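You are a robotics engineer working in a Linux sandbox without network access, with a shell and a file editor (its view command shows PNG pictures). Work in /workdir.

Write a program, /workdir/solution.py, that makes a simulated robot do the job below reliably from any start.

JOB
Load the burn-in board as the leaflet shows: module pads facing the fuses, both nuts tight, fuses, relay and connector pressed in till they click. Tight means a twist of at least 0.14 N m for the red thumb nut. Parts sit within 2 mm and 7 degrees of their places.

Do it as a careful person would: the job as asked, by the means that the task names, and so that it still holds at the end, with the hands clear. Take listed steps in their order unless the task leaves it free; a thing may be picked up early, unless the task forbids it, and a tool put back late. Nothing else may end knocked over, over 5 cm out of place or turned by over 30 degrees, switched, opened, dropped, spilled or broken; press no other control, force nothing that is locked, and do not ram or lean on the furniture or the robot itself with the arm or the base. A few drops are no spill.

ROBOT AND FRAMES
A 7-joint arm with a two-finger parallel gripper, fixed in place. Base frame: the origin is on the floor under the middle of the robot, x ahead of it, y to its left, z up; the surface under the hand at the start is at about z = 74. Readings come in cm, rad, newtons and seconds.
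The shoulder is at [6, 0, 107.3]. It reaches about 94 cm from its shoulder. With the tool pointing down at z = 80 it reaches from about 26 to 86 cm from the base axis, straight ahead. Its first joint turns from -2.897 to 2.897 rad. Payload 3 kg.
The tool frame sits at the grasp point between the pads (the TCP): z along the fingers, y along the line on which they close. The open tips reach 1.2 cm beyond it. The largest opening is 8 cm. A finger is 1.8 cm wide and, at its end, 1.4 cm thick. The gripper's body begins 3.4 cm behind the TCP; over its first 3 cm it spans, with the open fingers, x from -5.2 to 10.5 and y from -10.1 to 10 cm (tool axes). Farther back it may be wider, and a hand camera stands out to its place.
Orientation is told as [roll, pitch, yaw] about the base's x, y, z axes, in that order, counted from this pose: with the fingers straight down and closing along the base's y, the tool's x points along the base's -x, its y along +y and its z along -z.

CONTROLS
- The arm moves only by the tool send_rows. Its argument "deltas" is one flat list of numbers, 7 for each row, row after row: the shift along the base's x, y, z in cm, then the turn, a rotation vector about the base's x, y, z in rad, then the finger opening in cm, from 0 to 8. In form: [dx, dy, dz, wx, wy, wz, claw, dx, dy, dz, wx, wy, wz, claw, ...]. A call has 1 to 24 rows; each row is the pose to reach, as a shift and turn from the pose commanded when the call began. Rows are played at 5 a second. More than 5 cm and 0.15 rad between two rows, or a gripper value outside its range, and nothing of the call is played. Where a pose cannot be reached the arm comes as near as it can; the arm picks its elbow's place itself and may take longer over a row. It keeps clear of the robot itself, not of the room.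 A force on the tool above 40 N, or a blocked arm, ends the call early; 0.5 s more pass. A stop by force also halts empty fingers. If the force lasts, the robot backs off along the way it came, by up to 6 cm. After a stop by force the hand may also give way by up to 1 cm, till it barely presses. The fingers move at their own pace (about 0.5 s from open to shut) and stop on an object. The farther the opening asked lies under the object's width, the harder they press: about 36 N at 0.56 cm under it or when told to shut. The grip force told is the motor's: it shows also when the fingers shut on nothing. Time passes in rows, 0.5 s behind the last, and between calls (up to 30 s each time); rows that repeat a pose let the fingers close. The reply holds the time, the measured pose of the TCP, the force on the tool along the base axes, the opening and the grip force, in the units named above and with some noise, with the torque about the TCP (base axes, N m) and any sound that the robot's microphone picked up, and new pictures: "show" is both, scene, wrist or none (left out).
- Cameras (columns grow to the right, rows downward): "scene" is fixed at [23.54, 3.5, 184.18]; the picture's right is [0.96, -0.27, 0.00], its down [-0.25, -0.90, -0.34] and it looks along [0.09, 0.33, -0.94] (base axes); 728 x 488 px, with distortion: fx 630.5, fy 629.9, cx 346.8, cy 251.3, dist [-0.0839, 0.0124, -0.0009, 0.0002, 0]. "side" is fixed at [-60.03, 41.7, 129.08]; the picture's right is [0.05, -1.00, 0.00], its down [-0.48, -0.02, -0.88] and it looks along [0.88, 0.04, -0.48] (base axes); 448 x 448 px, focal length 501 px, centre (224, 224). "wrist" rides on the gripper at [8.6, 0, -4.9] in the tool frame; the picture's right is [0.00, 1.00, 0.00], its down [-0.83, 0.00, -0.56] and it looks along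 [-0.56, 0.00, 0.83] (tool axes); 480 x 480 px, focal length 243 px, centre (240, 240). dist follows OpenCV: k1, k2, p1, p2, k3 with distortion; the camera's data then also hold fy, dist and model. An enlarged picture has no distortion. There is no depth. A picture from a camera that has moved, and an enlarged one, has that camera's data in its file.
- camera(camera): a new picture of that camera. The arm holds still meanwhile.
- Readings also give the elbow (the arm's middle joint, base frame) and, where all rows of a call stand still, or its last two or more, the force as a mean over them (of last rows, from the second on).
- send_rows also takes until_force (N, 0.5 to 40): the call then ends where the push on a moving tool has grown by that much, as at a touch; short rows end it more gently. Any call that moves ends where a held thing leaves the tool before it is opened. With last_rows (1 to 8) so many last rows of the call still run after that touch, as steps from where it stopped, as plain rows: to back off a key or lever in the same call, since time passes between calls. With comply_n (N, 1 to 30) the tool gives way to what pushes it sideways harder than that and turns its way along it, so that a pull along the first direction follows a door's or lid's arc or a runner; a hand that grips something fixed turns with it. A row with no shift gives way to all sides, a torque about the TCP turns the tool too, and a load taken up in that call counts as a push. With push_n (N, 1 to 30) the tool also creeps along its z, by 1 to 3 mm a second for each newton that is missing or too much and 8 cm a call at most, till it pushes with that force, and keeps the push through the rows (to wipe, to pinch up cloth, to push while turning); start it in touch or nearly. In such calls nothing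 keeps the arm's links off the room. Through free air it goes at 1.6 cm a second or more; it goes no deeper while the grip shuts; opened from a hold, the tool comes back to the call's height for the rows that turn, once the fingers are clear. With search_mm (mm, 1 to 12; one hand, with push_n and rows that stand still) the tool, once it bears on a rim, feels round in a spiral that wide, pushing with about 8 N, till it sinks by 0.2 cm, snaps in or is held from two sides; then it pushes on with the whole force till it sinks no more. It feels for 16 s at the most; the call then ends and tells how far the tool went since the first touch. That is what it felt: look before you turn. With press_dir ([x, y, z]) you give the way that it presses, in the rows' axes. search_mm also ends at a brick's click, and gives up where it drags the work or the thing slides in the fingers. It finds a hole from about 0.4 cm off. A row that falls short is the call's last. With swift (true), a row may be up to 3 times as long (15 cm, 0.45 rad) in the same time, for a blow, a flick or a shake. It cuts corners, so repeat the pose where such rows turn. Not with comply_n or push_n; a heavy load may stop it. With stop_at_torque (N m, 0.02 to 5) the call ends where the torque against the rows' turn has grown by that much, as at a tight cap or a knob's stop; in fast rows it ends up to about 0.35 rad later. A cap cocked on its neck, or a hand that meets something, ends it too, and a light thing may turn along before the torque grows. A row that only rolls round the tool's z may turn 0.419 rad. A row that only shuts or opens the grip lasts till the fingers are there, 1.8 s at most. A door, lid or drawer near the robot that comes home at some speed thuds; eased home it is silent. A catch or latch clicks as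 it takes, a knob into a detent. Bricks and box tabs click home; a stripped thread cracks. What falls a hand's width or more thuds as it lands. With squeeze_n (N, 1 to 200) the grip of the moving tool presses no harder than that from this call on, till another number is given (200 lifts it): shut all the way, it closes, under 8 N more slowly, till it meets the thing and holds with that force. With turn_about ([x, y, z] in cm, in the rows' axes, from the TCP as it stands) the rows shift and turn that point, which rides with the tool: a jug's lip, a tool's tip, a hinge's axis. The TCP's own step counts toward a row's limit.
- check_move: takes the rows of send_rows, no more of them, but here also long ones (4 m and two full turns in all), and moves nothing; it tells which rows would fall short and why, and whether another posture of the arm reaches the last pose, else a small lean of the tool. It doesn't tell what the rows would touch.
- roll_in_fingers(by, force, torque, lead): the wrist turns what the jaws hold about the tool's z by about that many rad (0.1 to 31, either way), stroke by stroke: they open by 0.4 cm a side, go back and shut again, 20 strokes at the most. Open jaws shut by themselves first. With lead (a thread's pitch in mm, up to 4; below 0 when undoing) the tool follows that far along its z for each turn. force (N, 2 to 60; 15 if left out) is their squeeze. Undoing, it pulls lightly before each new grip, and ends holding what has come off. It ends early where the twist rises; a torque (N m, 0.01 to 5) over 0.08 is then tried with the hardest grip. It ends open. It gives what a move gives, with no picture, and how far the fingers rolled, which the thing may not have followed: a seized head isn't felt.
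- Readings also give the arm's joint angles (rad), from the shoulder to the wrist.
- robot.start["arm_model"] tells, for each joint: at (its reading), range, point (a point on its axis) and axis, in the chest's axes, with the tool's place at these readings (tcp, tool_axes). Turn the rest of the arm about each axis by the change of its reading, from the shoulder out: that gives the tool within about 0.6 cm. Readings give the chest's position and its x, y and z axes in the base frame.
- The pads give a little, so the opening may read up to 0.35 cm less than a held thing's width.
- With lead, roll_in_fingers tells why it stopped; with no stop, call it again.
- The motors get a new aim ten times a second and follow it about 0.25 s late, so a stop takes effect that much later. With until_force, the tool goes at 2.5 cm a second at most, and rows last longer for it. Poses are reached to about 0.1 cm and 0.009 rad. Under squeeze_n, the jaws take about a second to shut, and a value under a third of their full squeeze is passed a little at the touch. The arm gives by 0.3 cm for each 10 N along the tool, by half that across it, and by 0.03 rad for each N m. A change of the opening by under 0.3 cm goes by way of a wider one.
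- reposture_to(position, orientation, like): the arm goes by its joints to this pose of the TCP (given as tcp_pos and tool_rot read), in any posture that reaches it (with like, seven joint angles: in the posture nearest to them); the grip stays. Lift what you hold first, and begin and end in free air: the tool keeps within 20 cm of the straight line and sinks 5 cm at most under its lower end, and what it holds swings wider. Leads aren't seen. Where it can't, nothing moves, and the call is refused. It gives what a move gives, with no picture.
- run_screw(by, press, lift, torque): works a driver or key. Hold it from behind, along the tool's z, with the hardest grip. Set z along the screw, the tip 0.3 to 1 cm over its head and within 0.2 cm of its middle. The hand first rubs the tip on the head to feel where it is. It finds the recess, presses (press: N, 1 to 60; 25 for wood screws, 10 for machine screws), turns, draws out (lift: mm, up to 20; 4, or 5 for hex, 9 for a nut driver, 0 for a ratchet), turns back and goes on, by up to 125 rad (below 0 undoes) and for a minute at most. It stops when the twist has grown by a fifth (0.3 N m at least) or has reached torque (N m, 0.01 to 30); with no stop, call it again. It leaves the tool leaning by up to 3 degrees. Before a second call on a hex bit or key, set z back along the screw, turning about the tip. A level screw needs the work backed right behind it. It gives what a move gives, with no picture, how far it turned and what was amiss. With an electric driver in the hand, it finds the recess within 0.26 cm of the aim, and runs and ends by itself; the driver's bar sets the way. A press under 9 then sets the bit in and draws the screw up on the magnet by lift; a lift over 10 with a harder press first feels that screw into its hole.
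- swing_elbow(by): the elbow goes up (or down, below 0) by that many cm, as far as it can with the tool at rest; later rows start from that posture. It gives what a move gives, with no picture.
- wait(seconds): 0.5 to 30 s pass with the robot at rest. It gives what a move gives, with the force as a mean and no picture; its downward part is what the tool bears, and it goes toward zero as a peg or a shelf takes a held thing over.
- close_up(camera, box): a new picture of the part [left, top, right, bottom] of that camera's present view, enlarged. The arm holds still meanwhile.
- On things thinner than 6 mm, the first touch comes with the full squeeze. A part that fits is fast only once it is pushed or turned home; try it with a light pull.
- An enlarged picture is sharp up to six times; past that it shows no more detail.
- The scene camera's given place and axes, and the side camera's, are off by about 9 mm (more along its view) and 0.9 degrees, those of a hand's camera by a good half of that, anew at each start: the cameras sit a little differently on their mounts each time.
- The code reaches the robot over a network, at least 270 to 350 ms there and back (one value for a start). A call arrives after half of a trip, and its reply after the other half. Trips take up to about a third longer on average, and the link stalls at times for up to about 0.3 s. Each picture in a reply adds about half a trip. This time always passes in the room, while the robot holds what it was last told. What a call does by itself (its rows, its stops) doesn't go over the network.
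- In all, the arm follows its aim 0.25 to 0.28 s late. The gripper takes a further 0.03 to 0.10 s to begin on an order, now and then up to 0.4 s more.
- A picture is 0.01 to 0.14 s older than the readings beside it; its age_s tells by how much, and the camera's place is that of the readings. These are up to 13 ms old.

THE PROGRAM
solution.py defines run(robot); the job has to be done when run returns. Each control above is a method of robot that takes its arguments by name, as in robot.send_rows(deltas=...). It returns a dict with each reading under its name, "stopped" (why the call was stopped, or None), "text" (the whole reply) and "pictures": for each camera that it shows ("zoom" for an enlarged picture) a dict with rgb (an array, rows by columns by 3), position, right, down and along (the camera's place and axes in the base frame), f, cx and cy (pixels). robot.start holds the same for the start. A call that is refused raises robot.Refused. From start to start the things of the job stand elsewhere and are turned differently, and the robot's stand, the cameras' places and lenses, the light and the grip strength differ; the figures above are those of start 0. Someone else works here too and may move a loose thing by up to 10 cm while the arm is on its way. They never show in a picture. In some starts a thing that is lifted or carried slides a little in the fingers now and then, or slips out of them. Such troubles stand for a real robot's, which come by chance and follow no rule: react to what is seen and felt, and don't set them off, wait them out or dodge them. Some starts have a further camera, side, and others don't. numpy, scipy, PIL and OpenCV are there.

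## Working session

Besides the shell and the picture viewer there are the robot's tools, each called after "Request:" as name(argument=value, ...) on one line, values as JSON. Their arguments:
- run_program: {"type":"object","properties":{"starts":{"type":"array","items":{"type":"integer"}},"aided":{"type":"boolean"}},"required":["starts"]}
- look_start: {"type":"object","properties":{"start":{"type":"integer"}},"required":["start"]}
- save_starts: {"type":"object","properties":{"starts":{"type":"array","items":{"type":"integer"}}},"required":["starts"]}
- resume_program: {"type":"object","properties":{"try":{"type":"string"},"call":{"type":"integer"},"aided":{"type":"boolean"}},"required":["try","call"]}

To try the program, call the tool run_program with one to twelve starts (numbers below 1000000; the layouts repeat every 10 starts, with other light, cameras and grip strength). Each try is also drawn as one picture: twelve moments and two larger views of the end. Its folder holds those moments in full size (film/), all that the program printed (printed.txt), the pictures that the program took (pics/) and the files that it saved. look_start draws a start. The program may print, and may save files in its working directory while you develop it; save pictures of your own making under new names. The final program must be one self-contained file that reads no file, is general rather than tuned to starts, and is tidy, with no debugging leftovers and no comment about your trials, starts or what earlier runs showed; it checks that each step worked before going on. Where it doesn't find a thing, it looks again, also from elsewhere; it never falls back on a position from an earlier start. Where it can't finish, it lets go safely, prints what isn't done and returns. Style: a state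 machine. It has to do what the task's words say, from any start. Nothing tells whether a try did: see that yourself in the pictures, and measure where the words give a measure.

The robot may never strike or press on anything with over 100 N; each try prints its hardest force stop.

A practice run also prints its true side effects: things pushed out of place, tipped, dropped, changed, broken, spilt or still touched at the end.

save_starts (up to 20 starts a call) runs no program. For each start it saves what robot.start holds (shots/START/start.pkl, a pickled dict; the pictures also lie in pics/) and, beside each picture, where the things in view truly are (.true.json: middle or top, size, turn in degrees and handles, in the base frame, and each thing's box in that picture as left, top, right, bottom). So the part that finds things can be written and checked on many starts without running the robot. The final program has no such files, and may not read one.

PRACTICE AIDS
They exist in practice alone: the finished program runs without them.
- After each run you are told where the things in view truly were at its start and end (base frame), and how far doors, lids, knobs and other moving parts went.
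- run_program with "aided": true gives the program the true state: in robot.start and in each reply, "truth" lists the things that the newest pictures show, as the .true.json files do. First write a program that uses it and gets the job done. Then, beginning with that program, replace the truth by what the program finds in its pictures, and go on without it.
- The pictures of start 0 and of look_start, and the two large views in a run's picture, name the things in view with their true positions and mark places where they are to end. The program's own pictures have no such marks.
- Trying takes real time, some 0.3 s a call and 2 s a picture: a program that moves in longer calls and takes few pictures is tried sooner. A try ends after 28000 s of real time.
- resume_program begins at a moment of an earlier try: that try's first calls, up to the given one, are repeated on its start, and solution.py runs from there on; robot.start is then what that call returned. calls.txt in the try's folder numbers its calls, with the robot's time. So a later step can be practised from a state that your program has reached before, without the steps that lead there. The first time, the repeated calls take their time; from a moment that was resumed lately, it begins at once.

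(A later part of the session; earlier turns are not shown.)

```bash
cd /workdir; cat src/50_job*
```

```text
# ----------------------------------------------------------------------------------------- job

# Stations for the hand camera: its place in the board's frame, and the hand's yaw, pitch and roll.
OVERVIEW = ((0, -13, 43), 0, 0.2, 0)
CALIBRATION = [((0, 0, 30), 0, 0.55, 0), ((-14, -3, 24), -1.4, 0, 0), ((-16, -14, 28), 0, 0, 0),
               ((0, -10, 26), 0, 0, -0.5), ((0, -9, 17), 0, 0, 0), ((0, -10, 26), 0, 0, 0.5),
               ((16, -14, 28), 0, 0, 0), ((14, -3, 24), 1.4, 0, 0)]
# Where a part is to lie in the tool's frame for the first and for the second of its close-ups.
CLOSE_UPS = [[(7, 0, 11), (4, 7, 11), (4, -7, 11)], [(0, 0, 6), (0, 0, 10)]]
PLATE_WEIGHT = 2.2
# How far a held part is likely to be off, along and about the tool's axes: as a rule, and after a swing.
HELD_SPREAD = np.array([0.08, 0.08, 0.06, 0.005, 0.025, 0.005])
SWUNG_SPREAD = np.array([0.2, 0.06, 0.2, 0.005, 0.15, 0.005])
NUT_LEAD = 0.1 / (2 * np.pi)  # cm for each rad
NUT_GRIP, NUT_OPENING = 1.55, 3.0  # the TCP's height over a nut's foot, and the opening that clears the nut
STROKE_START = -3.4  # the last joint's angle before a stroke on a nut
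QUICK_STROKE, SLOW_STROKE = (5.3, ROW_ROLL), (1.5, 0.07)  # the longest turn in one grip, and its turn a row
NUT_TOUCH = 20  # N, the squeeze with which the fingers meet a nut on its stud
NUT_STEP = 0.025  # rad between two readings of the twist
WIGGLE = 0.2  # rad
PRESS_FORCES = (12, 22, 30)
TRIES_A_STEP = 10


class Setback(Exception):
    """Something has not worked; the job goes on by freeing the hand and looking again."""


class Job:
    """The state machine: each state is a method that acts and returns the next state."""

    def __init__(self, robot):
        self.arm = Arm(robot)
        self.world = self.planner = None
        self.done = {}  # the parts that are set in, by the slot's name
        self.slot = self.part = self.move = self.seat = None
        self.held = None  # the pose, in the tool's frame, of the part in the hand
        self.taken_at = self.taken_width = None  # the tool's pose and opening when it closed on that part
        self.onward = None  # the state that follows the pick
        self.tries = self.surveys = 0
        self.misses = 0  # the picks that have failed in a row

    def run(self, state):
        while state:
            try:
                state = state()
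            except (Setback, self.arm.robot.Refused, ArithmeticError, LookupError, ValueError, cv2.error) as setback:
                print(f"{self.slot.name if self.slot else 'setting up'}: {setback}")
                self.tries += 1
                state = None if state == self.finish else self.recover if self.tries < 2 * TRIES_A_STEP else self.finish

    # ---- getting about

    def replan(self, but=None):
        self.planner = Planner(self.arm.kinematics, self.world.terrain(but))

    @property
    def holding(self):
        return self.held is not None and self.arm.width > 0.6 * self.taken_width

    def check(self, stopped):
        """Make sure that a move has run to its end, with the part still in the hand."""
        if self.held is not None and not self.holding:
            raise Setback("the part has slipped out of the fingers")
        if stopped:
            raise Setback(stopped.split(";")[0])

    def travel(self, goal):
        """Take the tool through free air to a pose."""
        arm, joints = self.arm, self.planner.joints(goal)
        if joints is None:
            raise Setback("out of reach")
        cargo = () if self.held is None else self.held @ self.part.kind.points
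        for _ in range(3):
            self.mend_posture()
            start, end = arm.waypoint(arm.aim, arm.joints), arm.waypoint(goal, joints)
            self.check(arm.through(self.planner.route(start, end, cargo)))
            if np.abs(arm.pose.step_to(goal) * (1, 1, 1, 15, 15, 15)).max() < 1.2:
                return
        raise Setback("the arm fell short")

    def mend_posture(self):
        """Bring the elbow back up once it has drifted to one side; by the joints only high over the table."""
        arm = self.arm
        if arm.joints[1] > 0.35 and abs(arm.joints[2]) > 0.6:
            self.check(arm.call("swing_elbow", by=20)["stopped"])
        if abs(arm.joints[2]) > 0.9:
            self.check(arm.shift(max(10 - self.planner.headroom(arm.pose, 8), 0)))
            self.check(arm.reposture())

    def view_from(self, point, poses):
        pose = self.planner.vantage(point, poses)
        if pose is None:
            raise Setback("no place to look from")
        if self.held is None:
            self.arm.opening = 8.0
        self.travel(pose)

    def come_down(self, goal, height):
        """Line the open fingers up at a height over a pose, and lower them to it by feel."""
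        arm, above = self.arm, goal.raised(height)
        self.check(arm.line(above, 1.0))
        arm.settle(above, 0.08)
        if not arm.shift(goal.pos[2] + 0.3 - arm.pose.pos[2], 0.5, until_force=4):
            arm.shift(goal.pos[2] - arm.pose.pos[2] - 0.05, 0.2, until_force=3)
        if arm.pose.pos[2] - goal.pos[2] > 0.25:
            raise Setback("the fingers came down on something")

    def go_to_station(self, eye, yaw, pitch, roll, subject=(0, 0, 0)):
        board = self.world.board
        rot = tool_rotation(heading(board.rot[:, 1]) + yaw) @ turn((roll, pitch, 0))
        self.view_from(board @ subject, [Pose(board @ eye - rot @ CAMERA.pos, rot)])

    # ---- states: finding things

    def find_board(self):
        """Find the board roughly, in the scene picture or else by looking round from the hand."""
        score, board = spot_board(View(self.arm.robot.camera(camera="scene")["pictures"]["scene"]))
        guesses = [board] if score > 0.2 else []
        guesses += [flat_pose(6 + 50 * np.cos(azimuth), 50 * np.sin(azimuth), TABLE_GUESS + 8, azimuth - np.pi / 2)
                    for azimuth in (0, 0.8, -0.8, 1.6, -1.6)]
        for guess in guesses:
            self.world = World(guess)
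            self.replan()
            self.go_to_station(*OVERVIEW)
            view = self.arm.look()
            score, board = spot_board(view)
            if score > 0.3:
                self.world = World(board)
                self.arm.gain = self.arm.gain * white_balance(view, board)
                return self.calibrate
        raise Setback("the board is not in sight")

    def calibrate(self):
        """Work out how the hand camera sits, from views of the board."""
        self.replan()
        views = []
        for station in CALIBRATION:
            self.go_to_station(*station)
            views.append(self.arm.look(self.world.board.pos, 16))
        result = calibrate(views, self.world.board)
        if result is None:
            raise Setback("the camera could not be calibrated")
        self.arm.mount, self.world = result[0], World(result[1])
        return self.survey

    def survey(self):
        """Look over the whole table, each time from other places, and find all that is loose."""
        world, arm, round_ = self.world, self.arm, self.surveys
        self.surveys += 1
        self.replan()
        self.go_to_station(*OVERVIEW)
        views = [arm.look()]
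        if not world.find_board(views[0]):
            raise Setback("the board is not where it was")
        if self.done:
            views.append(arm.look(world.board.pos, 15))
            world.drop_absent(views[-1])
            self.done = {name: part for name, part in self.done.items() if part in world.parts}
        for x in (-28, 28):
            aside = (0, 9, -9)[round_ % 3]
            self.go_to_station((x + aside, -7, 45 - abs(aside)), aside * 0.04, 0.25, 0, (x, 0, 0))
            views.append(arm.look())
            views += [arm.look(world.board @ (x + dx, y, -1), 18) for dx in (-14, 14) for y in (-12, 13)]
        if not world.find_fixtures(views) and round_ < 2 and not self.done:
            raise Setback("a tray or the leaflet is not in sight")
        world.parts = [part for part in world.parts if part.installed]
        world.find_parts(views)
        world.find_clutter(views)
        return self.choose

    def look_nearby(self):
        """Look for a part round the place where it was last seen."""
        world, lost = self.world, self.part
        place = world.ground.floor(lost.middle)
        world.parts = [part for part in world.parts if part is not lost]
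        self.replan()
        rot = tool_rotation(self.arm.kinematics.azimuth(place))
        self.view_from(place, [Pose(place - rot @ (0, 0, 28), rot)])
        world.find_parts([self.arm.look(), self.arm.look(place, 14)])
        if world.missing(lost.kind):
            return self.survey
        min(world.loose(lost.kind), key=lambda part: np.linalg.norm(part.middle - place)).troubles = lost.troubles
        return self.choose

    # ---- states: one part after the other

    def target(self):
        """The pose that the part is to have in its slot."""
        seat = self.world.board @ self.slot.pose
        if self.slot.kind is HOOD:
            module = self.done[self.slot.name.replace("hood", "module")]
            seat = Pose(np.r_[(module.pose @ (LENS, 0, 2))[:2], seat.pos[2]], seat.rot)
        return seat

    def plan(self, part, staging):
        """The best move for a part into the slot, or else, if allowed, to a better place."""
        self.replan(but=part)
        kind, facing = part.kind, self.arm.aim.rot[:, 0]
        if self.planner.astride(kind, part.pose):
            # It may have to be twisted loose, so the wrist is to be in the middle of its range.
            facing = 8 * tool_rotation(self.arm.kinematics.azimuth(part.middle) + TWIST_MIDDLE)[:, 0]
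        targets = [(self.target() @ same, 0) for same in kind.symmetries]
        move, self.onward = self.planner.plan(kind, kind.holds, part.pose, targets, facing, kind.max_lean), self.carry
        if not move and kind in FUSES.values():
            move, self.onward = self.planner.pinching(kind, part.pose, self.target()), self.swing_upright
        if not move and staging:
            move, self.onward = self.planner.staging(kind, part.pose, facing), self.lay_down
        return move

    def choose(self):
        """Take the leaflet's next step, and the part that is easiest to get for it."""
        slot = next((slot for slot in STEPS if slot.name not in self.done), None)
        self.part = self.seat = None
        if slot is not self.slot:
            self.slot, self.tries, self.arm.snapped = slot, 0, False
        if slot is None or self.tries >= TRIES_A_STEP:
            return self.finish
        if isinstance(slot, Twist):
            return self.reach_nut
        choices = []
        parts = self.world.loose(slot.kind)
        for part in [part for part in parts if self.world.on_board(part) and part.troubles < 3] or parts:
            move = self.plan(part, staging=False)
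            choices.append(((move.cost if move else 10) + 3 * part.troubles, len(choices), part, move))
            if choices[-1][0] < 0.5:
                break
        if not choices:
            self.tries += 1
            return self.survey
        self.part, self.move = min(choices)[2:]
        return self.inspect

    def inspect(self):
        """Place the part exactly from two close-ups, and plan its move."""
        part, arm = self.part, self.arm
        yaw = lean_and_yaw((part.pose @ self.move.grasp).rot)[1] if self.move else arm.kinematics.azimuth(part.middle)
        rot, radius = tool_rotation(yaw), part.kind.shape.radius
        self.replan()
        views = []
        for offsets in CLOSE_UPS:
            self.view_from(part.middle, [Pose(part.middle - rot @ (at + EZ * (radius - 1.5)), rot) for at in offsets])
            views.append(arm.look(part.middle, radius + 2))
        if not self.world.locate(part, views):
            self.world.refuted.append(part)
            raise Setback("the part is not where it was seen")
        self.move = self.plan(part, staging=True)
        if not self.move or self.misses >= 2:
            return self.nudge
        self.seat = None if self.onward == self.lay_down else self.world.board.inv @ self.move.target
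        return self.pick

    def nudge(self):
        """Push a part that the fingers cannot get hold of toward the open."""
        arm, part, self.misses = self.arm, self.part, 0
        stroke = None if part.kind is PLATE else self.planner.nudging(part.kind, part.pose)
        if not stroke:
            raise Setback("no room to take the part")
        start, end = stroke
        self.replan()
        arm.opening = 0
        self.travel(start.raised(4))
        self.come_down(start, 2.5)
        arm.line(arm.aim.shifted(end.pos - start.pos), 0.4, until_force=3)
        part.pose = part.pose.shifted((arm.pose.pos - start.pos) * (1, 1, 0))
        back = arm.aim.shifted(0.3 * unit(start.pos - end.pos))
        self.check(arm.play([back.raised(height) for height in (0, 1, 4)]))
        self.tries += 1
        return self.look_nearby

    def pick(self):
        """Come down round the part, close on it and lift it."""
        arm, part, hold = self.arm, self.part, self.move.hold
        goal = part.pose @ self.move.grasp
        height = (part.pose @ part.kind.points)[:, 2].max() + 0.8 - (goal @ finger_points(hold.width))[:, 2].min()
        self.misses += 1
        self.replan()
        arm.opening = hold.width + PLAY
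        self.travel(goal.raised(height + 1.5))
        self.come_down(goal, height)
        self.replan(but=part)
        self.close_on_part()
        self.check(arm.shift(2.0, 0.7))
        self.misses = 0
        return self.work_loose if self.overloaded() else self.onward

    def close_on_part(self):
        """Shut the fingers, which draws the part to their middle."""
        arm, hold = self.arm, self.move.hold
        arm.grip(0, squeeze_n=hold.squeeze)
        if not -hold.give < arm.width - hold.width < 0.25:
            raise Setback(f"the fingers closed to {arm.width:.2f} cm, not on the part")
        self.taken_at, self.taken_width = arm.pose, arm.width
        held = arm.pose.inv @ self.part.pose
        held = held.swung(align(held.rot @ hold.axis, EY * np.sign(held.rot[1] @ hold.axis)), held @ hold.centre)
        self.held = held.shifted(-EY * (held @ hold.centre)[1])

    def overloaded(self):
        """Whether more than the part hangs on the fingers."""
        arm, weight = self.arm, EZ * PLATE_WEIGHT * (self.part.kind is PLATE)
        if np.linalg.norm(arm.force + weight) < 1.4:
            return False
        arm.call("wait", seconds=0.5)
        return np.linalg.norm(arm.force + weight) > 1.2

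    def work_loose(self):
        """Free a part that has caught on its tray by twisting it to and fro, and lay it in the open."""
        arm, part = self.arm, self.part
        twists = np.outer(np.sin(np.arange(1, 17) * np.pi / 4), FREE[5]) * (WIGGLE if part.kind.round else WIGGLE / 8)
        arm.line(self.taken_at, 0.5, until_force=8)
< truncated lines 313-323 >
... return self.lay_down
            arm.shift(-1.2, 0.3, until_force=6)
        self.let_go()
        raise Setback("the part is caught on something")

    def lay_down(self):
        """Lay the part down at a better place."""
        self.travel((self.move.target @ self.held.inv).raised(2.5))
        self.set_down(self.move.target @ self.held.inv)
        self.tries += 0.5
        return self.choose

    def look_in_hand(self, guesses=None, spread=HELD_SPREAD):
        """See how the part sits in the fingers, where it may have slid down; gives the picture."""
        arm, part = self.arm, self.part
        down = unit(EZ - arm.pose.rot[2])
        guesses = guesses or [self.held.shifted(down * slide) for slide in (0, 0.3, 0.6, 0.9)]
        view = arm.look(arm.pose @ self.held @ part.kind.shape.middle, max(part.kind.shape.radius + 1, 5.5))
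        part.pose = view.tool @ self.held
        if not self.world.locate_in_hand(part, view, [view.tool @ guess for guess in guesses], spread):
            raise Setback("the part does not sit well in the fingers")
        self.held = view.tool.inv @ part.pose
        return view

    def set_down(self, goal):
        """Lower the held part till it touches, about at a pose of the tool, and let it go."""
        arm = self.arm
        if not arm.line(arm.aim.nudged(arm.pose.step_to(goal.raised(0.5))), 0.5, until_force=3):
            arm.settle(goal.raised(0.5), 0.15)
            arm.shift(-1.5, 0.1, until_force=2)
        self.let_go()

    def let_go(self):
        arm = self.arm
        self.part.pose, self.held = arm.pose @ self.held, None
        arm.grip(self.move.hold.width + PLAY)
        self.check(arm.play([arm.aim.raised(height) for height in (0.4, 0.9, 1.5, 3, 5.5)]))

    def swing_upright(self):
        """Hook the fuse's blade under the plate's edge, and draw it round that till it points down."""
        arm, world = self.arm, self.world
        rot = tool_rotation(heading(world.board.rot[:, 1]))

        def station(y, z):
            return Pose(world.board @ (PLATE_EDGE + (0, y, z)) - rot @ (self.held @ PIVOT), rot)

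        self.travel(station(*SWING[0]).raised(1.5))
        if not world.track_board(self.look_in_hand()):
            raise Setback("the board is not where it was")
        arm.play([arm.aim.nudged(arm.pose.step_to(station(*SWING[0])))], squeeze_n=LIGHT_PINCH)
        blocked = any(arm.line(station(y, z), 0.3, until_force=8) for y, z in SWING[1:])
        arm.play([arm.aim] * 2, squeeze_n=FULL_SQUEEZE)
        self.check(blocked and "the fuse has caught on the plate")
        self.held = self.held.swung(align(self.held.rot[:, 2], -EZ), self.held @ PIVOT).shifted(SWING_SLIP)
        self.check(arm.line(station(-3, 1.8)))
        self.look_in_hand([self.held.swung(turn(EY * lag * DEG), self.held @ PIVOT).shifted(EZ * slide)
                           for lag in range(-45, 16, 10) for slide in (0, 0.2)], SWUNG_SPREAD)
        if angle_between(self.held.rot[:, 2], -EZ) > 26 * DEG:
            raise Setback("the fuse has not come upright")
        return self.carry

    def carry(self):
        """Bring the part over its slot, and see how it sits in the hand and where the board is."""
        self.travel(self.seated.raised(self.slot.depth + 3))
        self.check(self.arm.shift(-1.5, 0.5, until_force=5))
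        if self.world.track_board(self.look_in_hand()):
            return self.insert
        self.tries += 1
        return self.follow_board if self.tries < TRIES_A_STEP else self.put_back

    def follow_board(self):
        """Find the board again, with or without a part in the hand."""
        self.replan(but=self.part)
        self.go_to_station(*OVERVIEW)
        if not self.world.find_board(self.arm.look()):
            raise Setback("the board is not in sight")
        self.replan(but=self.part)
        return self.choose if self.held is None else self.carry

    @property
    def seated(self):
        """The tool's pose with the held part in its slot."""
        return self.world.board @ self.seat @ self.held.inv

    @property
    def entered(self):
        return self.arm.snapped or self.arm.pose.pos[2] - self.seated.pos[2] < self.slot.entered

    def insert(self):
        """Lower the part into its slot, feeling for the mouth if it does not go straight in."""
        arm, slot, seated = self.arm, self.slot, self.seated
        mouth = seated.raised(slot.depth + 0.3)
        self.check(arm.line(arm.aim.nudged(arm.pose.step_to(mouth)), 0.5, until_force=5))
        arm.settle(mouth, 0.08 if slot.kind.round else 0.05, tries=3)
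        arm.shift(seated.pos[2] - 0.2 - arm.pose.pos[2], 0.2, until_force=5)
        self.check(None)
        # A straight push comes first, since feeling about would cock a part that is in the mouth already.
        for options in ({}, {"search_mm": 4}):
            if not self.entered:
                arm.bear_down(9, **options)
        if not self.entered:
            raise Setback("the part does not go in")
        if slot.kind is NUT:
            return self.start_nut
        if slot.clicks:
            return self.press
        self.let_go()
        return self.verify

    def start_nut(self):
        """Leave the nut standing on its stud, with the open fingers round it."""
        arm, nut = self.arm, self.part
        nut.pose, self.held = arm.pose @ self.held, None
        arm.grip(NUT_OPENING)
        self.check(arm.line(Pose(nut.pose.pos + EZ * NUT_GRIP, tool_rotation(lean_and_yaw(arm.aim.rot)[1])), 0.5))
        self.look_at_nut(nut)
        return self.check_nut

    def check_nut(self):
        """A nut comes to stand on the start of its thread; upside down it slides on to the plate."""
        nut = self.part
        if self.gap(nut) > 0.85:
            raise Setback("the nut has not gone onto its stud")
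        if self.gap(nut) > 0.25:
            return self.accept
        print(f"{self.slot.name}: it is upside down and has to be turned over")
        nut.pose = nut.pose @ NUT.flip
        self.check(self.arm.shift(3, 1.5))
        self.tries += 1
        return self.choose

    def look_at_nut(self, nut):
        """See how far a nut stands over the plate, looking from the front of the board."""
        arm, world = self.arm, self.world
        yaw = nearest_turn(heading(world.board.rot[:, 1]), arm.kinematics.azimuth(nut.middle))
        swing = yaw - arm.waypoint(arm.aim, arm.joints).yaw
        if abs(swing) > 0.6 or arm.opening < NUT_OPENING:
            self.check(arm.roll(swing, NUT_OPENING))
        view = arm.look(nut.middle, 5.5)
        world.track_board(view)
        seat = min((world.board @ (x, y, PLATE_TOP) for x, y in STUDS), key=lambda seat: np.linalg.norm(seat - nut.middle))
        start = Pose(np.r_[seat[:2], max(nut.pose.pos[2], seat[2])], world.board.rot)
        pose, share = world.fit_on_axis(nut, view, start)
        if share < 0.3:
            raise Setback("the nut is not seen on its stud")
        nut.pose = Pose(np.r_[seat[:2], pose.pos[2]], start.rot)

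    def reach_nut(self):
        """Put the open fingers round a nut on its stud, unless they are there."""
        arm, nut = self.arm, self.done[self.slot.nut]
        if np.linalg.norm(arm.pose.pos - nut.pose.pos - EZ * NUT_GRIP) > 0.5:
            rot = tool_rotation(heading(self.world.board.rot[:, 1]))
            arm.opening = NUT_OPENING
            self.replan()
            self.travel(Pose(nut.pose.pos + EZ * (NUT_GRIP + 2.5), rot))
            self.look_at_nut(nut)
            self.come_down(Pose(nut.pose.pos + EZ * NUT_GRIP, rot), 1.5)
        return self.run_down

    def stroke(self, nut, angle, pace, torque):
        """Take a new grip on a nut and turn it; tells whether the twist has risen to the torque."""
        arm = self.arm
        self.check(arm.roll(min(arm.joints[6] - STROKE_START, angle + 0.3), NUT_OPENING))
        astray = nut.pose.pos + EZ * (NUT_GRIP - NUT_LEAD * angle) - arm.pose.pos
        self.check(arm.roll(0, 0, shift=0.7 * astray, squeeze_n=NUT_TOUCH))
        stopped = arm.roll(-angle, 0, pace=pace, stop_at_torque=torque, squeeze_n=FULL_SQUEEZE)
        if stopped and "torque" in stopped:
            return True
        self.check(stopped)
        nut.pose = nut.pose.raised(-NUT_LEAD * angle)
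        return False

    def gap(self, nut):
        return (self.world.board.inv @ nut.pose.pos)[2] - PLATE_TOP

    def run_down(self):
        """Spin the nut down its stud, by as many turns as it stands over the plate."""
        nut, (longest, pace), bears = self.done[self.slot.nut], QUICK_STROKE, False
        for _ in range(4):
            if self.gap(nut) < (0.2 if bears else 0.06):
                return self.tighten if self.slot.torque else self.leave_nut
            angle = self.gap(nut) / NUT_LEAD
            strokes = int(np.ceil(angle / longest))
            bears = any(self.stroke(nut, angle / strokes, pace, 0.12) for _ in range(strokes))
            self.look_at_nut(nut)
        raise Setback("the nut does not run down")

    def tighten(self):
        """Turn the nut on, slowly, till the twist has risen to the step's torque and stays there."""
        nut, torque = self.done[self.slot.nut], self.slot.torque
        if not any(self.stroke(nut, *SLOW_STROKE, torque) and self.draw_up(torque) for _ in range(10)):
            raise Setback("the nut does not come tight")
        self.look_at_nut(nut)
        if self.gap(nut) > 0.2:
            raise Setback("the nut has stuck over the plate")
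        return self.leave_nut

    def draw_up(self, torque):
        """Turn a gripped nut by small steps; tells whether the twist, read at rest, reaches the torque."""
        for _ in range(15):
            self.check(self.arm.play([self.arm.aim.nudged(-NUT_STEP * FREE[5])]))
            if self.arm.twist >= torque:
                print(f"{self.slot.name}: {self.arm.twist:.2f} N m")
                return True
        return False

    def leave_nut(self):
        self.arm.opening = NUT_OPENING
        self.check(self.arm.play([self.arm.aim.raised(height) for height in (0, 1.2, 3.5)]))
        self.done[self.slot.name] = self.done[self.slot.nut]
        return self.choose

    def press_till_snap(self, home):
        """Push down, harder and harder, till the part is heard to snap in or the tool sinks past a pose."""
        arm = self.arm
        for force in PRESS_FORCES:
            if not arm.snapped and arm.pose.pos[2] > home.pos[2] - 0.2:
                arm.bear_down(force)
        arm.bear_down(1)

    def press(self):
        """Press the held part home."""
        self.press_till_snap(self.seated)
        self.let_go()
        return self.verify if self.arm.snapped else self.look_at_slot

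    def press_on_top(self):
        """Press a part that stands in its holder home with the shut fingers, which cannot cock it."""
        arm, seat = self.arm, self.world.board @ self.seat
        top = (seat @ self.part.kind.points)[:, 2].max()
        touch = Pose(np.r_[seat.pos[:2], top + TIP], tool_rotation(heading(self.world.board.rot[:, 1])))
        arm.grip(0)
        self.check(arm.line(touch.raised(1.5), 1.5))
        arm.settle(touch.raised(1.5), 0.08)
        arm.shift(-1.7, 0.3, until_force=5)
        self.press_till_snap(touch)
        self.check(arm.shift(5, 1.5))
        arm.grip(NUT_OPENING)
        return self.verify

    def verify(self):
        """See that the part sits in its slot; one that has not been heard to snap in has to sit right down."""
        world, part = self.world, self.part
        view = self.arm.look(part.middle, max(part.kind.shape.radius + 1, 5.5))
        world.track_board(view)
        seat = world.board @ self.seat
        part.pose, share = fit([view], part.kind.shape, seat, SLIDING, others=world.things(but=part))
        leeway = 0.25 if not self.slot.clicks else 0.5 if self.arm.snapped else 0.07
        if share < 0.35 or part.kind.difference(seat, part.pose)[0] > leeway:
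            raise Setback("the part does not sit in its place")
        return self.accept

    def accept(self):
        self.world.install(self.part)
        self.done[self.slot.name] = self.part
        print(f"{self.slot.name}: {'clicked home' if self.slot.clicks and self.arm.snapped else 'in place'}")
        return self.choose

    # ---- states: clearing up

    def recover(self):
        """Draw the hand up, put back what it still holds, and look again."""
        arm = self.arm
        if self.holding and self.tries < TRIES_A_STEP + 3 and not arm.shift(2.5, 0.3, until_force=6):
            return self.put_back
        self.free_hand()
        if self.slot is None:
            return self.survey if self.surveys else self.find_board
        if self.part is None:
            return self.follow_board
        self.part.troubles += 1
        if self.seat and np.linalg.norm(self.part.pose.pos - self.world.board @ self.seat.pos) < 6:
            return self.look_at_slot
        return self.look_nearby if self.part.troubles % 3 else self.survey

    def look_at_slot(self):
        """See whether a part that has left the fingers over its slot has gone into it."""
        world, part, slot = self.world, self.part, self.slot
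        seat, rot = world.board @ self.seat, tool_rotation(heading(world.board.rot[:, 1]))
        self.replan()
        self.view_from(seat.pos, [Pose(seat.pos + EZ * (part.kind.shape.radius / 2 + 8), rot)])
        view = self.arm.look(seat @ part.kind.shape.middle, max(part.kind.shape.radius + 1, 5.5))
        world.track_board(view)
        seat = world.board @ self.seat
        pose, share = world.fit_on_axis(part, view, seat.raised(slot.entered / 2))
        offset = pose.pos - seat.pos
        if share < 0.4 or np.linalg.norm(offset[:2]) > 0.2 or not -0.35 < offset[2] < slot.entered or part.troubles > 4:
            self.seat = None
            return self.look_nearby
        part.pose = pose
        if slot.kind is NUT:
            return self.check_nut
        return self.press_on_top if slot.clicks else self.verify

    def free_hand(self):
        arm = self.arm
        if self.held is not None:
            self.part.pose, self.held = arm.pose @ self.held, None
        if arm.opening < arm.width + 0.1 and arm.width > 0.2:
            arm.grip(arm.width + PLAY)
        arm.shift(4, 0.8, until_force=10)

    def put_back(self):
        """Put the part back where it was taken from."""
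        self.travel(self.taken_at.raised(3))
        self.set_down(self.taken_at)
        self.part.troubles += 1
        return self.look_nearby

    def finish(self):
        """Tell what is not done, and draw the hand away."""
        for slot in STEPS:
            if slot.name not in self.done:
                print(f"not done: {slot.name}")
        if self.holding:
            self.arm.shift(-15, 0.5, until_force=4)
        self.free_hand()
        self.arm.shift(6, 2, until_force=10)


def run(robot):
    job = Job(robot)
    job.run(job.find_board)
```

```bash
cd /workdir; cat src/35_world*; cat dev/x_drop.py
```

```text
# --------------------------------------------------------------------------------------- world

TABLE_COLOUR = np.array([128, 143, 150])
# The rounds of a search for parts: the kinds, how many of their rests, the freedoms of the fit and the least merit.
SEARCHES = [([PLATE], 1, FREE, 0.3), (KINDS, 1, SLIDING, 0.62), (KINDS, None, SLIDING, 0.5),
            ([MODULE], 1, SLIDING, 0.35), (KINDS, None, ROCKING, 0.35)]


def white_balance(view, board):
    """The gains that give the table before and behind the board its usual colour."""
    spots = np.array([(x, y, -BOARD_HEIGHT) for x in range(-12, 13) for y in (-16, -14, -12, 11, 13)])
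    return TABLE_COLOUR / np.maximum(np.median(view.sample(view.project(board @ spots)[None])[0], axis=0), 30)


class Terrain:
    """How high the things stand over each spot of the table."""

    CELL = 0.1
    CORNER, SIZE = np.array([-75, -35]), np.array([1500, 800])

    def __init__(self, table, things, heights=None):
        self.table = table
        self.heights = np.zeros(self.SIZE, np.float32) if heights is None else heights.copy()
        self.widened = {}
        for shape, pose in things:
            self._add(shape, table.inv @ pose)

    def _cells(self, points):
        return np.clip(np.round((points[..., :2] - self.CORNER) / self.CELL).astype(int), 0, self.SIZE - 1)

    def _add(self, shape, pose):
        for index, corners in enumerate(shape.corners):
            cells = self._cells(pose @ corners)
            (x0, y0), (x1, y1) = cells.min(0), cells.max(0) + 1
            spots = np.moveaxis(np.mgrid[x0:x1, y0:y1], 0, -1) * self.CELL + self.CORNER
            origins = pose.inv @ np.concatenate([spots, np.full((*spots.shape[:2], 1), 100)], -1)
            patch = self.heights[x0:x1, y0:y1]
            np.maximum(patch, 100 - shape.entry(index, origins, -pose.rot[2]), out=patch)

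    def heights_within(self, margin):
        if margin not in self.widened:
            size = 2 * round(margin / self.CELL) + 1
            around = cv2.getStructuringElement(cv2.MORPH_ELLIPSE if margin < 1 else cv2.MORPH_RECT, (size, size))
            self.widened[margin] = cv2.dilate(self.heights, around)
        return self.widened[margin]

    def intrusions(self, points, margin):
        """How far each point would have to rise to lie over all that is within margin of it."""
        local = self.table.inv @ points
        return self.heights_within(margin)[tuple(self._cells(local).T)] - local[:, 2]

    def intrusion(self, points, margin):
        return float(self.intrusions(points, margin).max())

    def floor(self, point):
        """The point on the surface that a small part would rest on there."""
        x, y = self._cells(self.table.inv @ point)
        patch = self.heights[max(x - 8, 0):x + 9, max(y - 8, 0):y + 9]
        return np.r_[point[:2], self.table.pos[2] + np.median(patch)]


class Part:
    """One of the parts: where it is, whether it is set in, and how often it has given trouble."""

    def __init__(self, kind, pose):
        self.kind, self.pose = kind, pose
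        self.installed, self.troubles = False, 0

    @property
    def middle(self):
        return self.pose @ self.kind.shape.middle


class World:
    """All that is known to be on the table."""

    def __init__(self, board):
        self.board = self.laid_board = board
        self.table = board.raised(-BOARD_HEIGHT)
        self.fixtures = {shape: board @ usual for shape, _, usual in FIXTURES}
        self.clutter, self.parts, self.refuted = [], [], []
        self.ground = self.lay_ground()

    def lay_ground(self):
        self.laid_board = self.board
        installed = [(part.kind.shape, part.pose) for part in self.parts if part.installed]
        return Terrain(self.table, [(BOARD, self.board), *self.fixtures.items(), *installed])

    def install(self, part):
        part.installed = True
        self.ground = self.lay_ground()

    def things(self, but=None):
        parts = [(part.kind.shape, part.pose) for part in self.parts if part is not but]
        return [(BOARD, self.board), *self.fixtures.items(), *parts]

    def terrain(self, but=None):
        parts = [(part.kind.shape, part.pose) for part in self.loose() if part is not but]
        return Terrain(self.table, parts + self.clutter, self.ground.heights)

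    def loose(self, kind=None):
        return [part for part in self.parts if not part.installed and kind in (None, part.kind)]

    def on_board(self, part):
        return BOARD.distance((self.board.inv @ part.middle * (1, 1, 0))[None])[0] < 0.3

    def missing(self, kind):
        return kind.count - sum(part.kind is kind for part in self.parts)

    def move_board(self, board):
        """Take a new pose for the board, and for all that is set into it."""
        for part in self.parts:
            if part.installed:
                part.pose = board @ self.board.inv @ part.pose
        self.board = board
        if np.abs(self.laid_board.step_to(board) * (1, 1, 1, 10, 10, 10)).max() > 0.08:
            self.ground = self.lay_ground()

    def track_board(self, view, start=None, least=0.33):
        """Follow the board, which slides a little as it is worked on; tells whether it was seen."""
        start = start or self.board
        covers = [part for part in self.parts if part.installed and part.kind is PLATE]
        others = [(part.kind.shape, start @ self.board.inv @ part.pose if part.installed else part.pose)
                  for part in self.parts if part not in covers]
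        shape = COVERED_BOARD if covers else BOARD
        board, share = fit([view], shape, start, SLIDING, (0.5, 0.3, 0.15, 0.1, 0.07), others, (1, 1, 0.01))
        if share > least:
            self.move_board(board)
        return share > least

    def find_board(self, view):
        """Place the board anew from a picture of all of it; tells whether it was seen."""
        guesses = [self.board.nudged(np.r_[0, 0, 0, 0, 0, yaw]) for yaw in np.arange(-30, 31, 3) * DEG]
        return self.track_board(view, least=0.5) or self.track_board(view, search(view, BOARD, guesses, 12)[0][1], 0.5)

    def drop_absent(self, view):
        """Forget the modules that a view of the open board does not show in their sockets."""
        if not any(part.installed and part.kind is PLATE for part in self.parts):
            for part in [part for part in self.parts if part.installed and part.kind is MODULE]:
                if fit([view], MODULE.shape, part.pose, SLIDING, (0.15, 0.1), self.things(but=part), 0.03)[1] < 0.22:
                    self.parts.remove(part)

    def find_fixtures(self, views):
        """Place the trays and the leaflet; tells whether all were seen."""
        shares = []
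        for shape, mark, _ in FIXTURES:
            guesses = [self.fixtures[shape].nudged(np.r_[0, 0, 0, 0, 0, yaw]) for yaw in np.arange(-36, 37, 2) * DEG]
            starts = [self.fixtures[shape], *(search(view, mark, guesses, 14)[0][1] for view in views if view.wide)]
            fits = [fit(views, shape, start, SLIDING, (2, 1, 0.5, 0.25, 0.12)) for start in starts]
            pose, share = max(fits, key=lambda result: result[1])
            if share > 0.3:
                self.fixtures[shape] = pose
            shares.append(share)
        self.ground = self.lay_ground()
        return min(shares) > 0.3

    def unexplained(self, view, colours):
        """For each colour the patches of it in a view that none of the known things accounts for."""
        middle = view.at_height(view.size / 2, self.table.pos[2] + 1)
        scale = view.scale(middle)
        plan = Plan(view, middle, min(0.7 * view.size[0] / scale, 60), min(scale, 10), self.things())
        return {colour: [self.raised_patch(view, patch) for patch in blobs(plan, colour)] for colour in colours}

    def raised_patch(self, view, patch):
        """A patch brought nearer along the line of sight if something high, such as the plate, lies under it."""
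        sight = patch.middle - view.pose.pos
        share = (view.cast(self.things(), view.project(patch.middle))[0][0] - 0.5) / np.linalg.norm(sight)
        return patch._replace(middle=view.pose.pos + sight * share) if share < 0.95 else patch

    def best_poses(self, kind, rests, view, point, slack, count, known):
        """The few best (score, pose) of a part resting near a point, each in another rest or yaw."""
        floor = self.ground.floor(point)
        step = min(15 * DEG, 0.7 / kind.shape.radius)
        guesses = [kind.resting(turn(EZ * yaw) @ rest, floor) for rest in rests for yaw in kind.yaws(rest, step)]
        best = []
        for score, pose in search(view, kind.shape, guesses, slack, known):
            if all(kind.difference(pose, other)[1] > 0.5 for _, other in best):
                best.append((score, pose))
                if len(best) == count:
                    break
        return best

    def put_down(self, kind, pose):
        """The pose moved up or down onto the surface under it."""
        return kind.resting(pose.rot, self.ground.floor(pose @ kind.shape.middle))

    def sightings(self, view, kinds, rests, freedom):
        """(merit, part) for each way to explain a patch of colour in a view as a missing part."""
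        kinds = [kind for kind in kinds if self.missing(kind) and view.wide == (kind is PLATE)]
        patches = self.unexplained(view, {cue for kind in kinds for cue in kind.cues}) if kinds else {}
        known = self.things()
        for kind in kinds:
            radius, tried = kind.shape.radius, []
            for patch in (patch for cue in kind.cues for patch in patches[cue]):
                if not (radius ** 2 / 20 < patch.area < 8 * radius ** 2 and view.shows(view.project(patch.middle), 15)
                        and (self.table.inv @ patch.middle)[1] > TABLE_FRONT
                        and all(np.linalg.norm(patch.middle - other) > 0.6 * radius for other in tried)):
                    continue
                tried.append(patch.middle)
                poses = self.best_poses(kind, kind.rests[:rests], view, patch.middle, 0.8 + 0.5 * radius, 3, known)
                for score, pose in poses:
                    if score > max(0.5 * kind.contrast, 0.8 * poses[0][0]):
                        pose, share = fit([view], kind.shape, self.put_down(kind, pose), freedom,
                                          (0.5, 0.25, 0.12), known)
                        part = Part(kind, kind.squared(pose, self.board.rot[:, 0]))
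                        doubt = sum(old.kind is kind and self.overlap(part, old) for old in self.refuted)
                        yield min(score / kind.contrast, 1) * share * 0.55 ** doubt, part

    def find_parts(self, views):
        """Add the missing parts that the views show: first those that plainly rest as usual."""
        for kinds, rests, freedom, least in SEARCHES:
            found = [sighting for view in views for sighting in self.sightings(view, kinds, rests, freedom)]
            for merit, part in sorted(found, key=lambda sighting: -sighting[0]):
                if merit > least and self.missing(part.kind) and not any(self.overlap(part, old) for old in self.parts):
                    if part.kind is PLATE:
                        part.pose = fit(views, PLATE.shape, part.pose, FREE, (1, 0.5, 0.25, 0.12), self.things())[0]
                    self.parts.append(part)

    def locate(self, part, views):
        """Place a part exactly from close views in two directions; tells whether it is there."""
        kind, others = part.kind, self.things(but=part)
        rests = kind.rests[:1 if kind is PLATE else None]
        guesses = self.best_poses(kind, rests, views[0], part.middle, 2.5, 4, others)
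        starts = [part.pose, *(self.put_down(kind, pose) for _, pose in guesses)]
        terrain = self.terrain(but=part)

        def hover(pose):
            return -terrain.intrusion(pose @ kind.points, 0.3)

        pose, share = fit_from_many(views, kind.shape, starts, others, lambda pose: 0.2 * np.clip(hover(pose) - 0.3, 0, 1))
        if share < (0.45 if -1.5 < hover(pose) < 1.0 else 0.7):
            return False
        # The two ends of a round part look alike, so it is taken to point as it did before.
        along, top = self.board.rot[:, 0], part.pose.rot[:, 2] + 0.4 * EZ
        pose = kind.squared(pose, along, top)
        ups = [(same.rot.T @ rest[2]) for rest in kind.rests for same in kind.symmetries]
        up = pose.rot @ max(ups, key=lambda up: up @ pose.rot[2])
        resting = self.put_down(kind, pose.swung(align(up, EZ), pose @ kind.shape.middle))
        shift, angle = kind.difference(pose, resting)
        if shift < 0.12 and angle * kind.shape.radius < 0.12:
            pose = fit(views, kind.shape, resting, SLIDING, (0.12, 0.07), others)[0]
        part.pose = kind.squared(pose, along, top)
        return True

    def locate_in_hand(self, part, view, guesses, spread):
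        """Place a held part exactly, from the best of some guesses; tells whether it was seen.

        `spread` is how far off a guess may be along the tool's axes and about them.
        """
        shape, others, axes = part.kind.shape, self.things(but=part), view.tool.rot.T
        fits = []
        for guess in guesses:
            shifts = np.c_[axes, np.zeros((3, 3))]
            turns = np.c_[np.cross(axes, guess.pos - guess @ shape.middle), axes]
            pose, share = fit([view], shape, guess, np.r_[shifts, turns], (0.25, 0.15, 0.1, 0.06), others, spread)
            off = np.r_[axes @ (pose @ shape.middle - guess @ shape.middle), axes @ guess.step_to(pose)[3:]]
            strain = np.sum((off / spread) ** 2)
            fits.append((share - 0.02 * strain, pose))
        merit, pose = max(fits, key=lambda result: result[0])
        if merit > 0.3:
            part.pose = pose
        return merit > 0.3

    def fit_on_axis(self, part, view, start):
        """The (pose, share) of a part that may sit higher or lower in its slot, and a little to one side."""
        freedom = np.array([FREE[2], np.r_[view.tool.rot[:, 1], 0, 0, 0]])
        return fit([view], part.kind.shape, start, freedom, (0.5, 0.3, 0.15, 0.07), self.things(but=part))

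    @staticmethod
    def overlap(a, b):
        if np.linalg.norm(a.middle - b.middle) > a.kind.shape.radius + b.kind.shape.radius:
            return False
        a, b = sorted((a, b), key=lambda part: part.kind.shape.radius)
        return np.mean(b.kind.shape.distance(b.pose.inv @ a.pose @ a.kind.points) < 0.15) > 0.2

    def find_clutter(self, views):
        """Keep the fingers off whatever else is brightly coloured, such as leads."""
        self.clutter = []
        for view in (view for view in views if not view.wide):
            for patches in self.unexplained(view, PAINTS).values():
                for patch in (patch for patch in patches if patch.area > 1.5):
                    shape = Shape(box("", 0, 0, *(patch.size + 0.6), -1, 0.3))
                    self.clutter.append((shape, flat_pose(*patch.middle, patch.yaw)))


_through=Arm.through
def PREP(job):
    r=_S['rng']=np.random.default_rng(int(job.arm.reading['pictures']['wrist']['rgb'].sum())%100000)
    _S['drop']=DROPS(r); _S['flip']=r.random()<FLIP; log('DROPS',_S['drop'],_S['flip'])
FLIP=.35
def DROPS(r):
    return [f"module {r.integers(3,7)}",f"hood {r.integers(2,7)}",f"nut {r.integers(1,3)}",r.choice(["purple","orange","red"])+" fuse",str(r.choice(["relay","connector"]))]
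def through(self,waypoints):
    j=_S['job']
    if _S['state'] in('carry','swing_upright') and j.slot.name in _S['drop'] and j.held is not None:
        rows=rows_through(waypoints); B=j.world.board
        moving=[i for i,p in enumerate(rows) if i==0 or np.linalg.norm(p.pos-rows[i-1].pos)>.1]
        over=[i for i in moving if (np.abs((B.inv@rows[i].pos)[:2])<(13.5,8.7)).all()]
        if _S['rng'].random()<.4: over=moving
        if over:
            _S['drop'].remove(j.slot.name); k=int(_S['rng'].choice(over)); a=max(k-5,0)
            if a: self.play(rows[:a])
            rows=rows+[rows[-1]]*3; seq=rows[a:k+2]+[rows[k+1]]*3; w=self.width+.9
            log('DROP at',(B.inv@rows[k].pos).round(1))
            d=[float(x) for i,p in enumerate(seq) for x in(*self.aim.step_to(p),w if i+a in(k,k+1) else 0)]
            self.call('send_rows',deltas=d); return 'injected slip'
    return _through(self,waypoints)
Arm.through=through
def STOP(job,name):
    if name=='inspect' and job.slot.name=='nut 1' and _S['flip']:
        _S['flip']=False; job.part.pose=job.part.pose@NUT.flip; job.move=None; log('FLIP injected')
    return GIVEUP(job,name,each=7,early=9,total=25)
def print(*a):
    log('   >',*a)
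    if str(a[0]).startswith(('real','not done','Trace')) and _S.setdefault('said',0)<2 or a[0]=='real': _S['said']=_S.get('said',0)+1; builtins.print(*a)
```

```bash
cd /workdir; for r in 122 125 127 618; do echo "#### $r"; grep -E "SETBACK|DROP|GIVEUP|STOP|Traceback|^== (look_at_slot|finish)" runs/047_start$r/log.txt | cut -c1-150 | head -30; done
```

```text
#### 122
DROPS ['module 3', 'hood 2', 'nut 2', 'orange fuse', 'connector'] False
DROP at [-11.3  -2.9   5.9]
   SETBACK the part has slipped out of the fingers
DROP at [-0.1  5.4  7.3]
   SETBACK the part has slipped out of the fingers
== look_at_slot @219 hood 2 w438
   SETBACK stopped in row 3: the force on the tool changed by as much as was asked
   SETBACK stopped in row 3: the force on the tool changed by as much as was asked
   SETBACK stopped in row 3: the force on the tool changed by as much as was asked
   SETBACK stopped in row 3: the force on the tool changed by as much as was asked
   SETBACK stopped in row 3: the force on the tool changed by as much as was asked
   SETBACK stopped in row 3: the force on the tool changed by as much as was asked
   SETBACK stopped in row 3: the force on the tool changed by as much as was asked
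   SETBACK stopped in row 3: the force on the tool changed by as much as was asked
#### 125
DROPS ['module 3', 'hood 2', 'nut 1', 'orange fuse', 'connector'] True
   SETBACK the part has slipped out of the fingers
== look_at_slot @71 module 2 w182
DROP at [-7.  -9.1  5.8]
   SETBACK the part has slipped out of the fingers
DROP at [-2.9  2.5  7.3]
   SETBACK the part has slipped out of the fingers
== look_at_slot @256 hood 2 w535
   SETBACK the part does not sit in its place
== look_at_slot @344 hood 4 w673
   SETBACK the part does not sit in its place
== look_at_slot @349 hood 4 w679
   SETBACK the part does not sit in its place
== look_at_slot @354 hood 4 w683
   SETBACK the part does not sit in its place
== look_at_slot @359 hood 4 w688
   SETBACK the part does not sit in its place
== look_at_slot @364 hood 4 w694
   SETBACK the part is not where it was seen
   SETBACK stopped in row 3: the force on the tool changed by as much as was asked
   SETBACK stopped in row 3: the force on the tool changed by as much as was asked
   SETBACK stopped in row 3: the force on the tool changed by as much as was asked
#### 127
DROPS ['module 6', 'hood 6', 'nut 2', 'purple fuse', 'connector'] False
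DROP at [ 1.  -0.3  8.4]
   SETBACK the part has slipped out of the fingers
   SETBACK the arm fell short
   SETBACK the arm fell short
   SETBACK the arm fell short
   SETBACK the arm fell short
   SETBACK the arm fell short
   SETBACK the arm fell short
   SETBACK the arm fell short
   SETBACK the arm fell short
#### 618
DROPS ['module 4', 'hood 4', 'nut 2', 'red fuse', 'relay'] False
DROP at [-38.1  11.8   8.6]
   SETBACK the part has slipped out of the fingers
DROP at [-18.2 -15.7   7.9]
   SETBACK the part has slipped out of the fingers
   SETBACK the fingers closed to 0.00 cm, not on the part
DROP at [10.8  2.8  9.8]
   SETBACK the part has slipped out of the fingers
== look_at_slot @434 nut 2 w858
   SETBACK the arm fell short
   SETBACK the arm fell short
   SETBACK the nut is not seen on its stud
== look_at_slot @606 nut 2 w1221
   SETBACK the arm fell short
== finish @658 nut 2 w1352
```

```bash
cd /workdir; sed -n '/DROP at/,$p' runs/047_start127/log.txt | grep -v " pic [0-9]*$" | sed "s/{'push_n': \([0-9]*\), 'press_dir': \[[^]]*\]/P\1/; s/\[0.0, 0.0, 0.0\]//; s/, /,/g; s/stopped in row//; s/{'until_force': \([0-9]*\)}/u\1/; s/  */ /g" | cut -c1-230 | head -70
```

```text
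DROP at [ 1. -0.3 8.4]
 155 t264 r10 [11.2,1.21,0.0] yaw -1.0 -> [2.59,-0.16,8.4] F [-0.1,-0.0,0.2] w 0.01 
 SETBACK the part has slipped out of the fingers
 part [-40.65,-4.81,-0.12] tilt 0.0 share 0.85 board 0.95 [-0.01 0.03]
 > module 6: the part has slipped out of the fingers
== recover @155 module 6 w301
 156 t266 r6 [0.0,0.0,4.0] u10 -> [2.63,-0.13,12.33] F [0.4,-0.2,0.6] w 0.01 
== look_nearby @156 module 6 w303
 157 t269 r13 [0.04,0.01,15.6] yaw 1.6 -> [2.57,-0.12,28.01] F [0.4,0.2,-0.8] w 7.96 
== choose @159 module 6 w313
== inspect @159 module 6 w313
 160 t276 r6 [-13.4,1.72,-14.53] yaw 0.2 -> [-10.77,1.51,13.55] F [0.6,0.5,0.8] w 7.96 
 162 t278 r3 [3.56,-6.0,-5.02] -> [-7.18,-4.4,8.64] F [0.7,-0.1,0.1] w 7.96 
 part [-7.82,-3.98,0.96] tilt 110.5 share 0.55 
 move lay_down cost 6.12 lean [57,34] area 0.62 tool [-7.88,-4.0,2.61] [48.83,-7.48,0.23]
 cpu 4.3
== pick @163 module 6 w326
 164 t287 r20 [-0.67,0.44,-0.7] yaw 1.6 -> [-7.9,-3.91,7.75] F [-0.4,0.3,0.0] w 3.98 
 165 t289 r3 [0.0,0.0,-1.6] -> [-7.82,-3.95,6.14] F [0.0,-0.2,0.0] w 3.98 
 166 t290 r2 [-0.02,-0.01,-1.47] -> [-7.85,-3.97,4.64] F [-0.4,-0.0,0.8] w 3.98 
 167 t292 r4 [0.0,0.0,-1.73] u4 -> [-7.87,-3.97,2.96] F [-0.3,-0.6,0.1] w 3.98 
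 168 t293 r3 [0.0,0.0,-0.4] u3 -> [-7.94,-3.98,2.59] F [0.4,-0.4,0.2] w 3.98 
 169 t294 r1 {'squeeze_n': 200} -> [-7.93,-3.98,2.58] F [0.1,0.1,-0.2] w 3.34 
 170 t296 r3 [0.0,0.0,2.0] -> [-7.92,-3.99,4.59] F [0.2,0.3,0.8] w 3.34 
== lay_down @170 module 6 w339
 171 t297 swing_elbow {'by': 20} -> [-7.92,-3.99,4.56] F [-0.1,-0.0,-0.6] w 3.34 Q [1.3,0.6,-0.5,2.2,-1.0,0.9,-0.6] {'out of reach,approached as far as the arm can': 'row 1'}
 172 t303 r20 [48.64,-2.97,2.77] yaw -1.1 -> [40.66,-6.95,7.3] F [-0.8,-0.2,-0.9] w 3.33 
 173 t306 r7 [8.11,-0.49,-4.57] -> [48.9,-7.48,2.72] F [0.1,-0.6,-0.1] w 3.33 
 174 t307 r4 [-0.08,0.02,-1.96] u3 -> [48.73,-7.39,0.75] F [0.4,0.6,0.5] w 3.33 
 175 t310 r16 [0.0,0.0,-1.5] u2 -> [48.76,-7.4,0.27] F [-0.4,-1.3,0.6] w 3.33 8: TOUCH 
 176 t311 r1 -> [48.76,-7.4,0.27] F [0.1,0.0,-0.1] w 3.92 
 177 t313 r5 [0.0,0.0,5.5] -> [48.8,-7.51,5.77] F [0.3,-0.3,0.5] w 3.92 
 part [47.94,-5.99,0.19] tilt 19.9 share 0.55 board 0.95 [-0.01 0.03]
== choose @177 module 6 w356
== inspect @177 module 6 w356
 178 t314 r6 [-4.31,7.47,6.32] -> [47.76,-6.05,6.93] F [-0.4,0.8,-0.5] w 8.0 {'out of reach,approached as far as the arm can': 'row 2 (row 2: joint 5,6 at its end (1 is at the shoulder); short by 2.2 cm and 0.122 rad)'}
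 179 t316 r5 [-3.31,6.12,5.16] -> [47.21,-5.4,7.43] F [0.3,0.4,0.2] w 8.0 {'out of reach,approached as far as the arm can': 'row 1 (row 1: joint 5,6 at its end (1 is at the shoulder); short by 1.2 cm and 0.07 rad)'}
 180 t317 r5 [-2.76,5.47,4.66] -> [46.83,-5.08,7.66] F [-1.8,-0.2,-0.1] w 8.0 {'out of reach,approached as far as the arm can': 'row 1 (row 1: joint 5,6 at its end (1 is at the shoulder); short by 1.5 cm and 0.087 rad)'}
 SETBACK the arm fell short
 part [47.94,-5.99,0.19] tilt 19.9 share 0.55 
 move carry cost 1.59 lean [23,3] area 0.46 tool [47.85,-5.81,0.97] [5.8,0.28,2.38]
 > module 6: the arm fell short
== recover @180 module 6 w359
 181 t318 r1 -> [46.87,-5.1,7.67] F [0.1,-0.1,0.1] w 8.0 
 182 t319 r6 [0.0,0.0,4.0] u10 -> [46.71,-5.16,8.88] F [-0.8,-0.2,0.1] w 8.0 {'out of reach,approached as far as the arm can': 'row 3 (row 3: joint 5,6 at its end (1 is at the shoulder); short by 0.8 cm and 0.017 rad)'}
== look_nearby @182 module 6 w361
 183 t320 r13 [1.12,-0.91,14.92] yaw -1.1 -> [46.7,-5.26,9.36] F [0.2,-0.9,-0.3] w 8.0 {'out of reach,approached as far as the arm can': 'row 1 (row 1: joint 5,6 at its end (1 is at the shoulder); short by 0.7 cm and 0.052 rad)'}
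 184 t321 r12 [1.25,-0.73,17.22] yaw -1.1 -> [46.59,-5.33,10.0] F [0.2,0.2,0.8] w 8.0 {'out of reach,approached as far as the arm can': 'row 1 (row 1: joint 5,6 at its end (1 is at the shoulder); short by 0.9 cm and 0.052 rad)'}
 185 t322 r12 [1.36,-0.66,16.58] yaw -1.0 -> [46.53,-5.47,10.63] F [0.3,0.7,-0.3] w 8.0 {'out of reach,approached as far as the arm can': 'row 1 (row 1: joint 5,6 at its end (1 is at the shoulder); short by 0.9 cm and 0.052 rad)'}
 SETBACK the arm fell short
 > module 6: the arm fell short
== recover @185 module 6 w363
 186 t324 r1 -> [46.52,-5.47,10.63] F [-0.1,0.2,0.0] w 8.0 
 187 t325 r6 [0.0,0.0,4.0] u10 -> [46.32,-5.5,11.85] F [-0.2,-0.2,0.7] w 8.0 {'out of reach,approached as far as the arm can': 'row 3 (row 3: joint 5,6 at its end (1 is at the shoulder); short by 0.8 cm and 0.017 rad)'}
== survey @187 module 6 w365
 188 t326 r13 [-46.53,-0.09,21.8] yaw -0.4 -> [41.28,-5.6,13.99] F [0.4,-0.5,-0.5] w 8.0 {'out of reach,approached as far as the arm can': 'row 2 (row 2: joint 5,6 at its end (1 is at the shoulder); short by 3.1 cm and 0.052 rad)'
 189 t327 r12 [-41.28,0.04,22.44] yaw -0.3 -> [39.35,-5.62,14.84] F [-0.0,0.5,0.2] w 8.0 {'out of reach,approached as far as the arm can': 'row 1 (row 1: joint 5,6 at its end (1 is at the shoulder); short by 2.1 cm and 0.035 rad)'
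 190 t328 r11 [-39.35,0.06,21.59] yaw -0.3 -> [38.27,-5.68,15.29] F [0.3,0.2,0.6] w 8.0 {'out of reach,approached as far as the arm can': 'row 1 (row 1: joint 5,6 at its end (1 is at the shoulder); short by 3.2 cm and 0.052 rad)'}
 SETBACK the arm fell short
 missing ['module'] mount [-0.1977 -0.1509 0.9635 -0.0042 0.0024 -0.0058] board [53.05 17.96 75.49] -90.02 bias [ 0.036 -0.011 0.005]
 > module 6: the arm fell short
== recover @190 module 6 w368
 191 t330 r1 -> [38.29,-5.69,15.28] F [-0.0,0.1,-0.2] w 8.0 
 192 t331 r6 [0.0,0.0,4.0] u10 -> [38.12,-5.77,15.86] F [-0.7,-0.2,0.0] w 8.0 {'out of reach,approached as far as the arm can': 'row 2 (row 2: joint 5,6 at its end (1 is at the shoulder); short by 0.8 cm and 0.0 rad)'}
== look_nearby @192 module 6 w370
 193 t332 r10 [9.68,-0.31,7.29] yaw -0.9 -> [38.31,-5.81,16.01] F [0.1,-0.4,-0.1] w 8.0 {'out of reach,approached as far as the arm can': 'row 1 (row 1: joint 5,6,7 at its end (1 is at the shoulder); short by 1.1 cm and 0.087 rad)
 194 t333 r10 [9.64,-0.18,10.57] yaw -0.9 -> [38.47,-5.94,16.1] F [-0.2,-0.4,0.5] w 8.0 {'out of reach,approached as far as the arm can': 'row 1 (row 1: joint 5,6,7 at its end (1 is at the shoulder); short by 1.4 cm and 0.087 rad)
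 195 t334 r10 [9.48,-0.05,10.48] yaw -0.9 -> [38.57,-5.95,16.1] F [-0.3,0.3,0.1] w 8.0 {'out of reach,approached as far as the arm can': 'row 1 (row 1: joint 5,6,7 at its end (1 is at the shoulder); short by 1.5 cm and 0.087 rad)'
 SETBACK the arm fell short
 > module 6: the arm fell short
```

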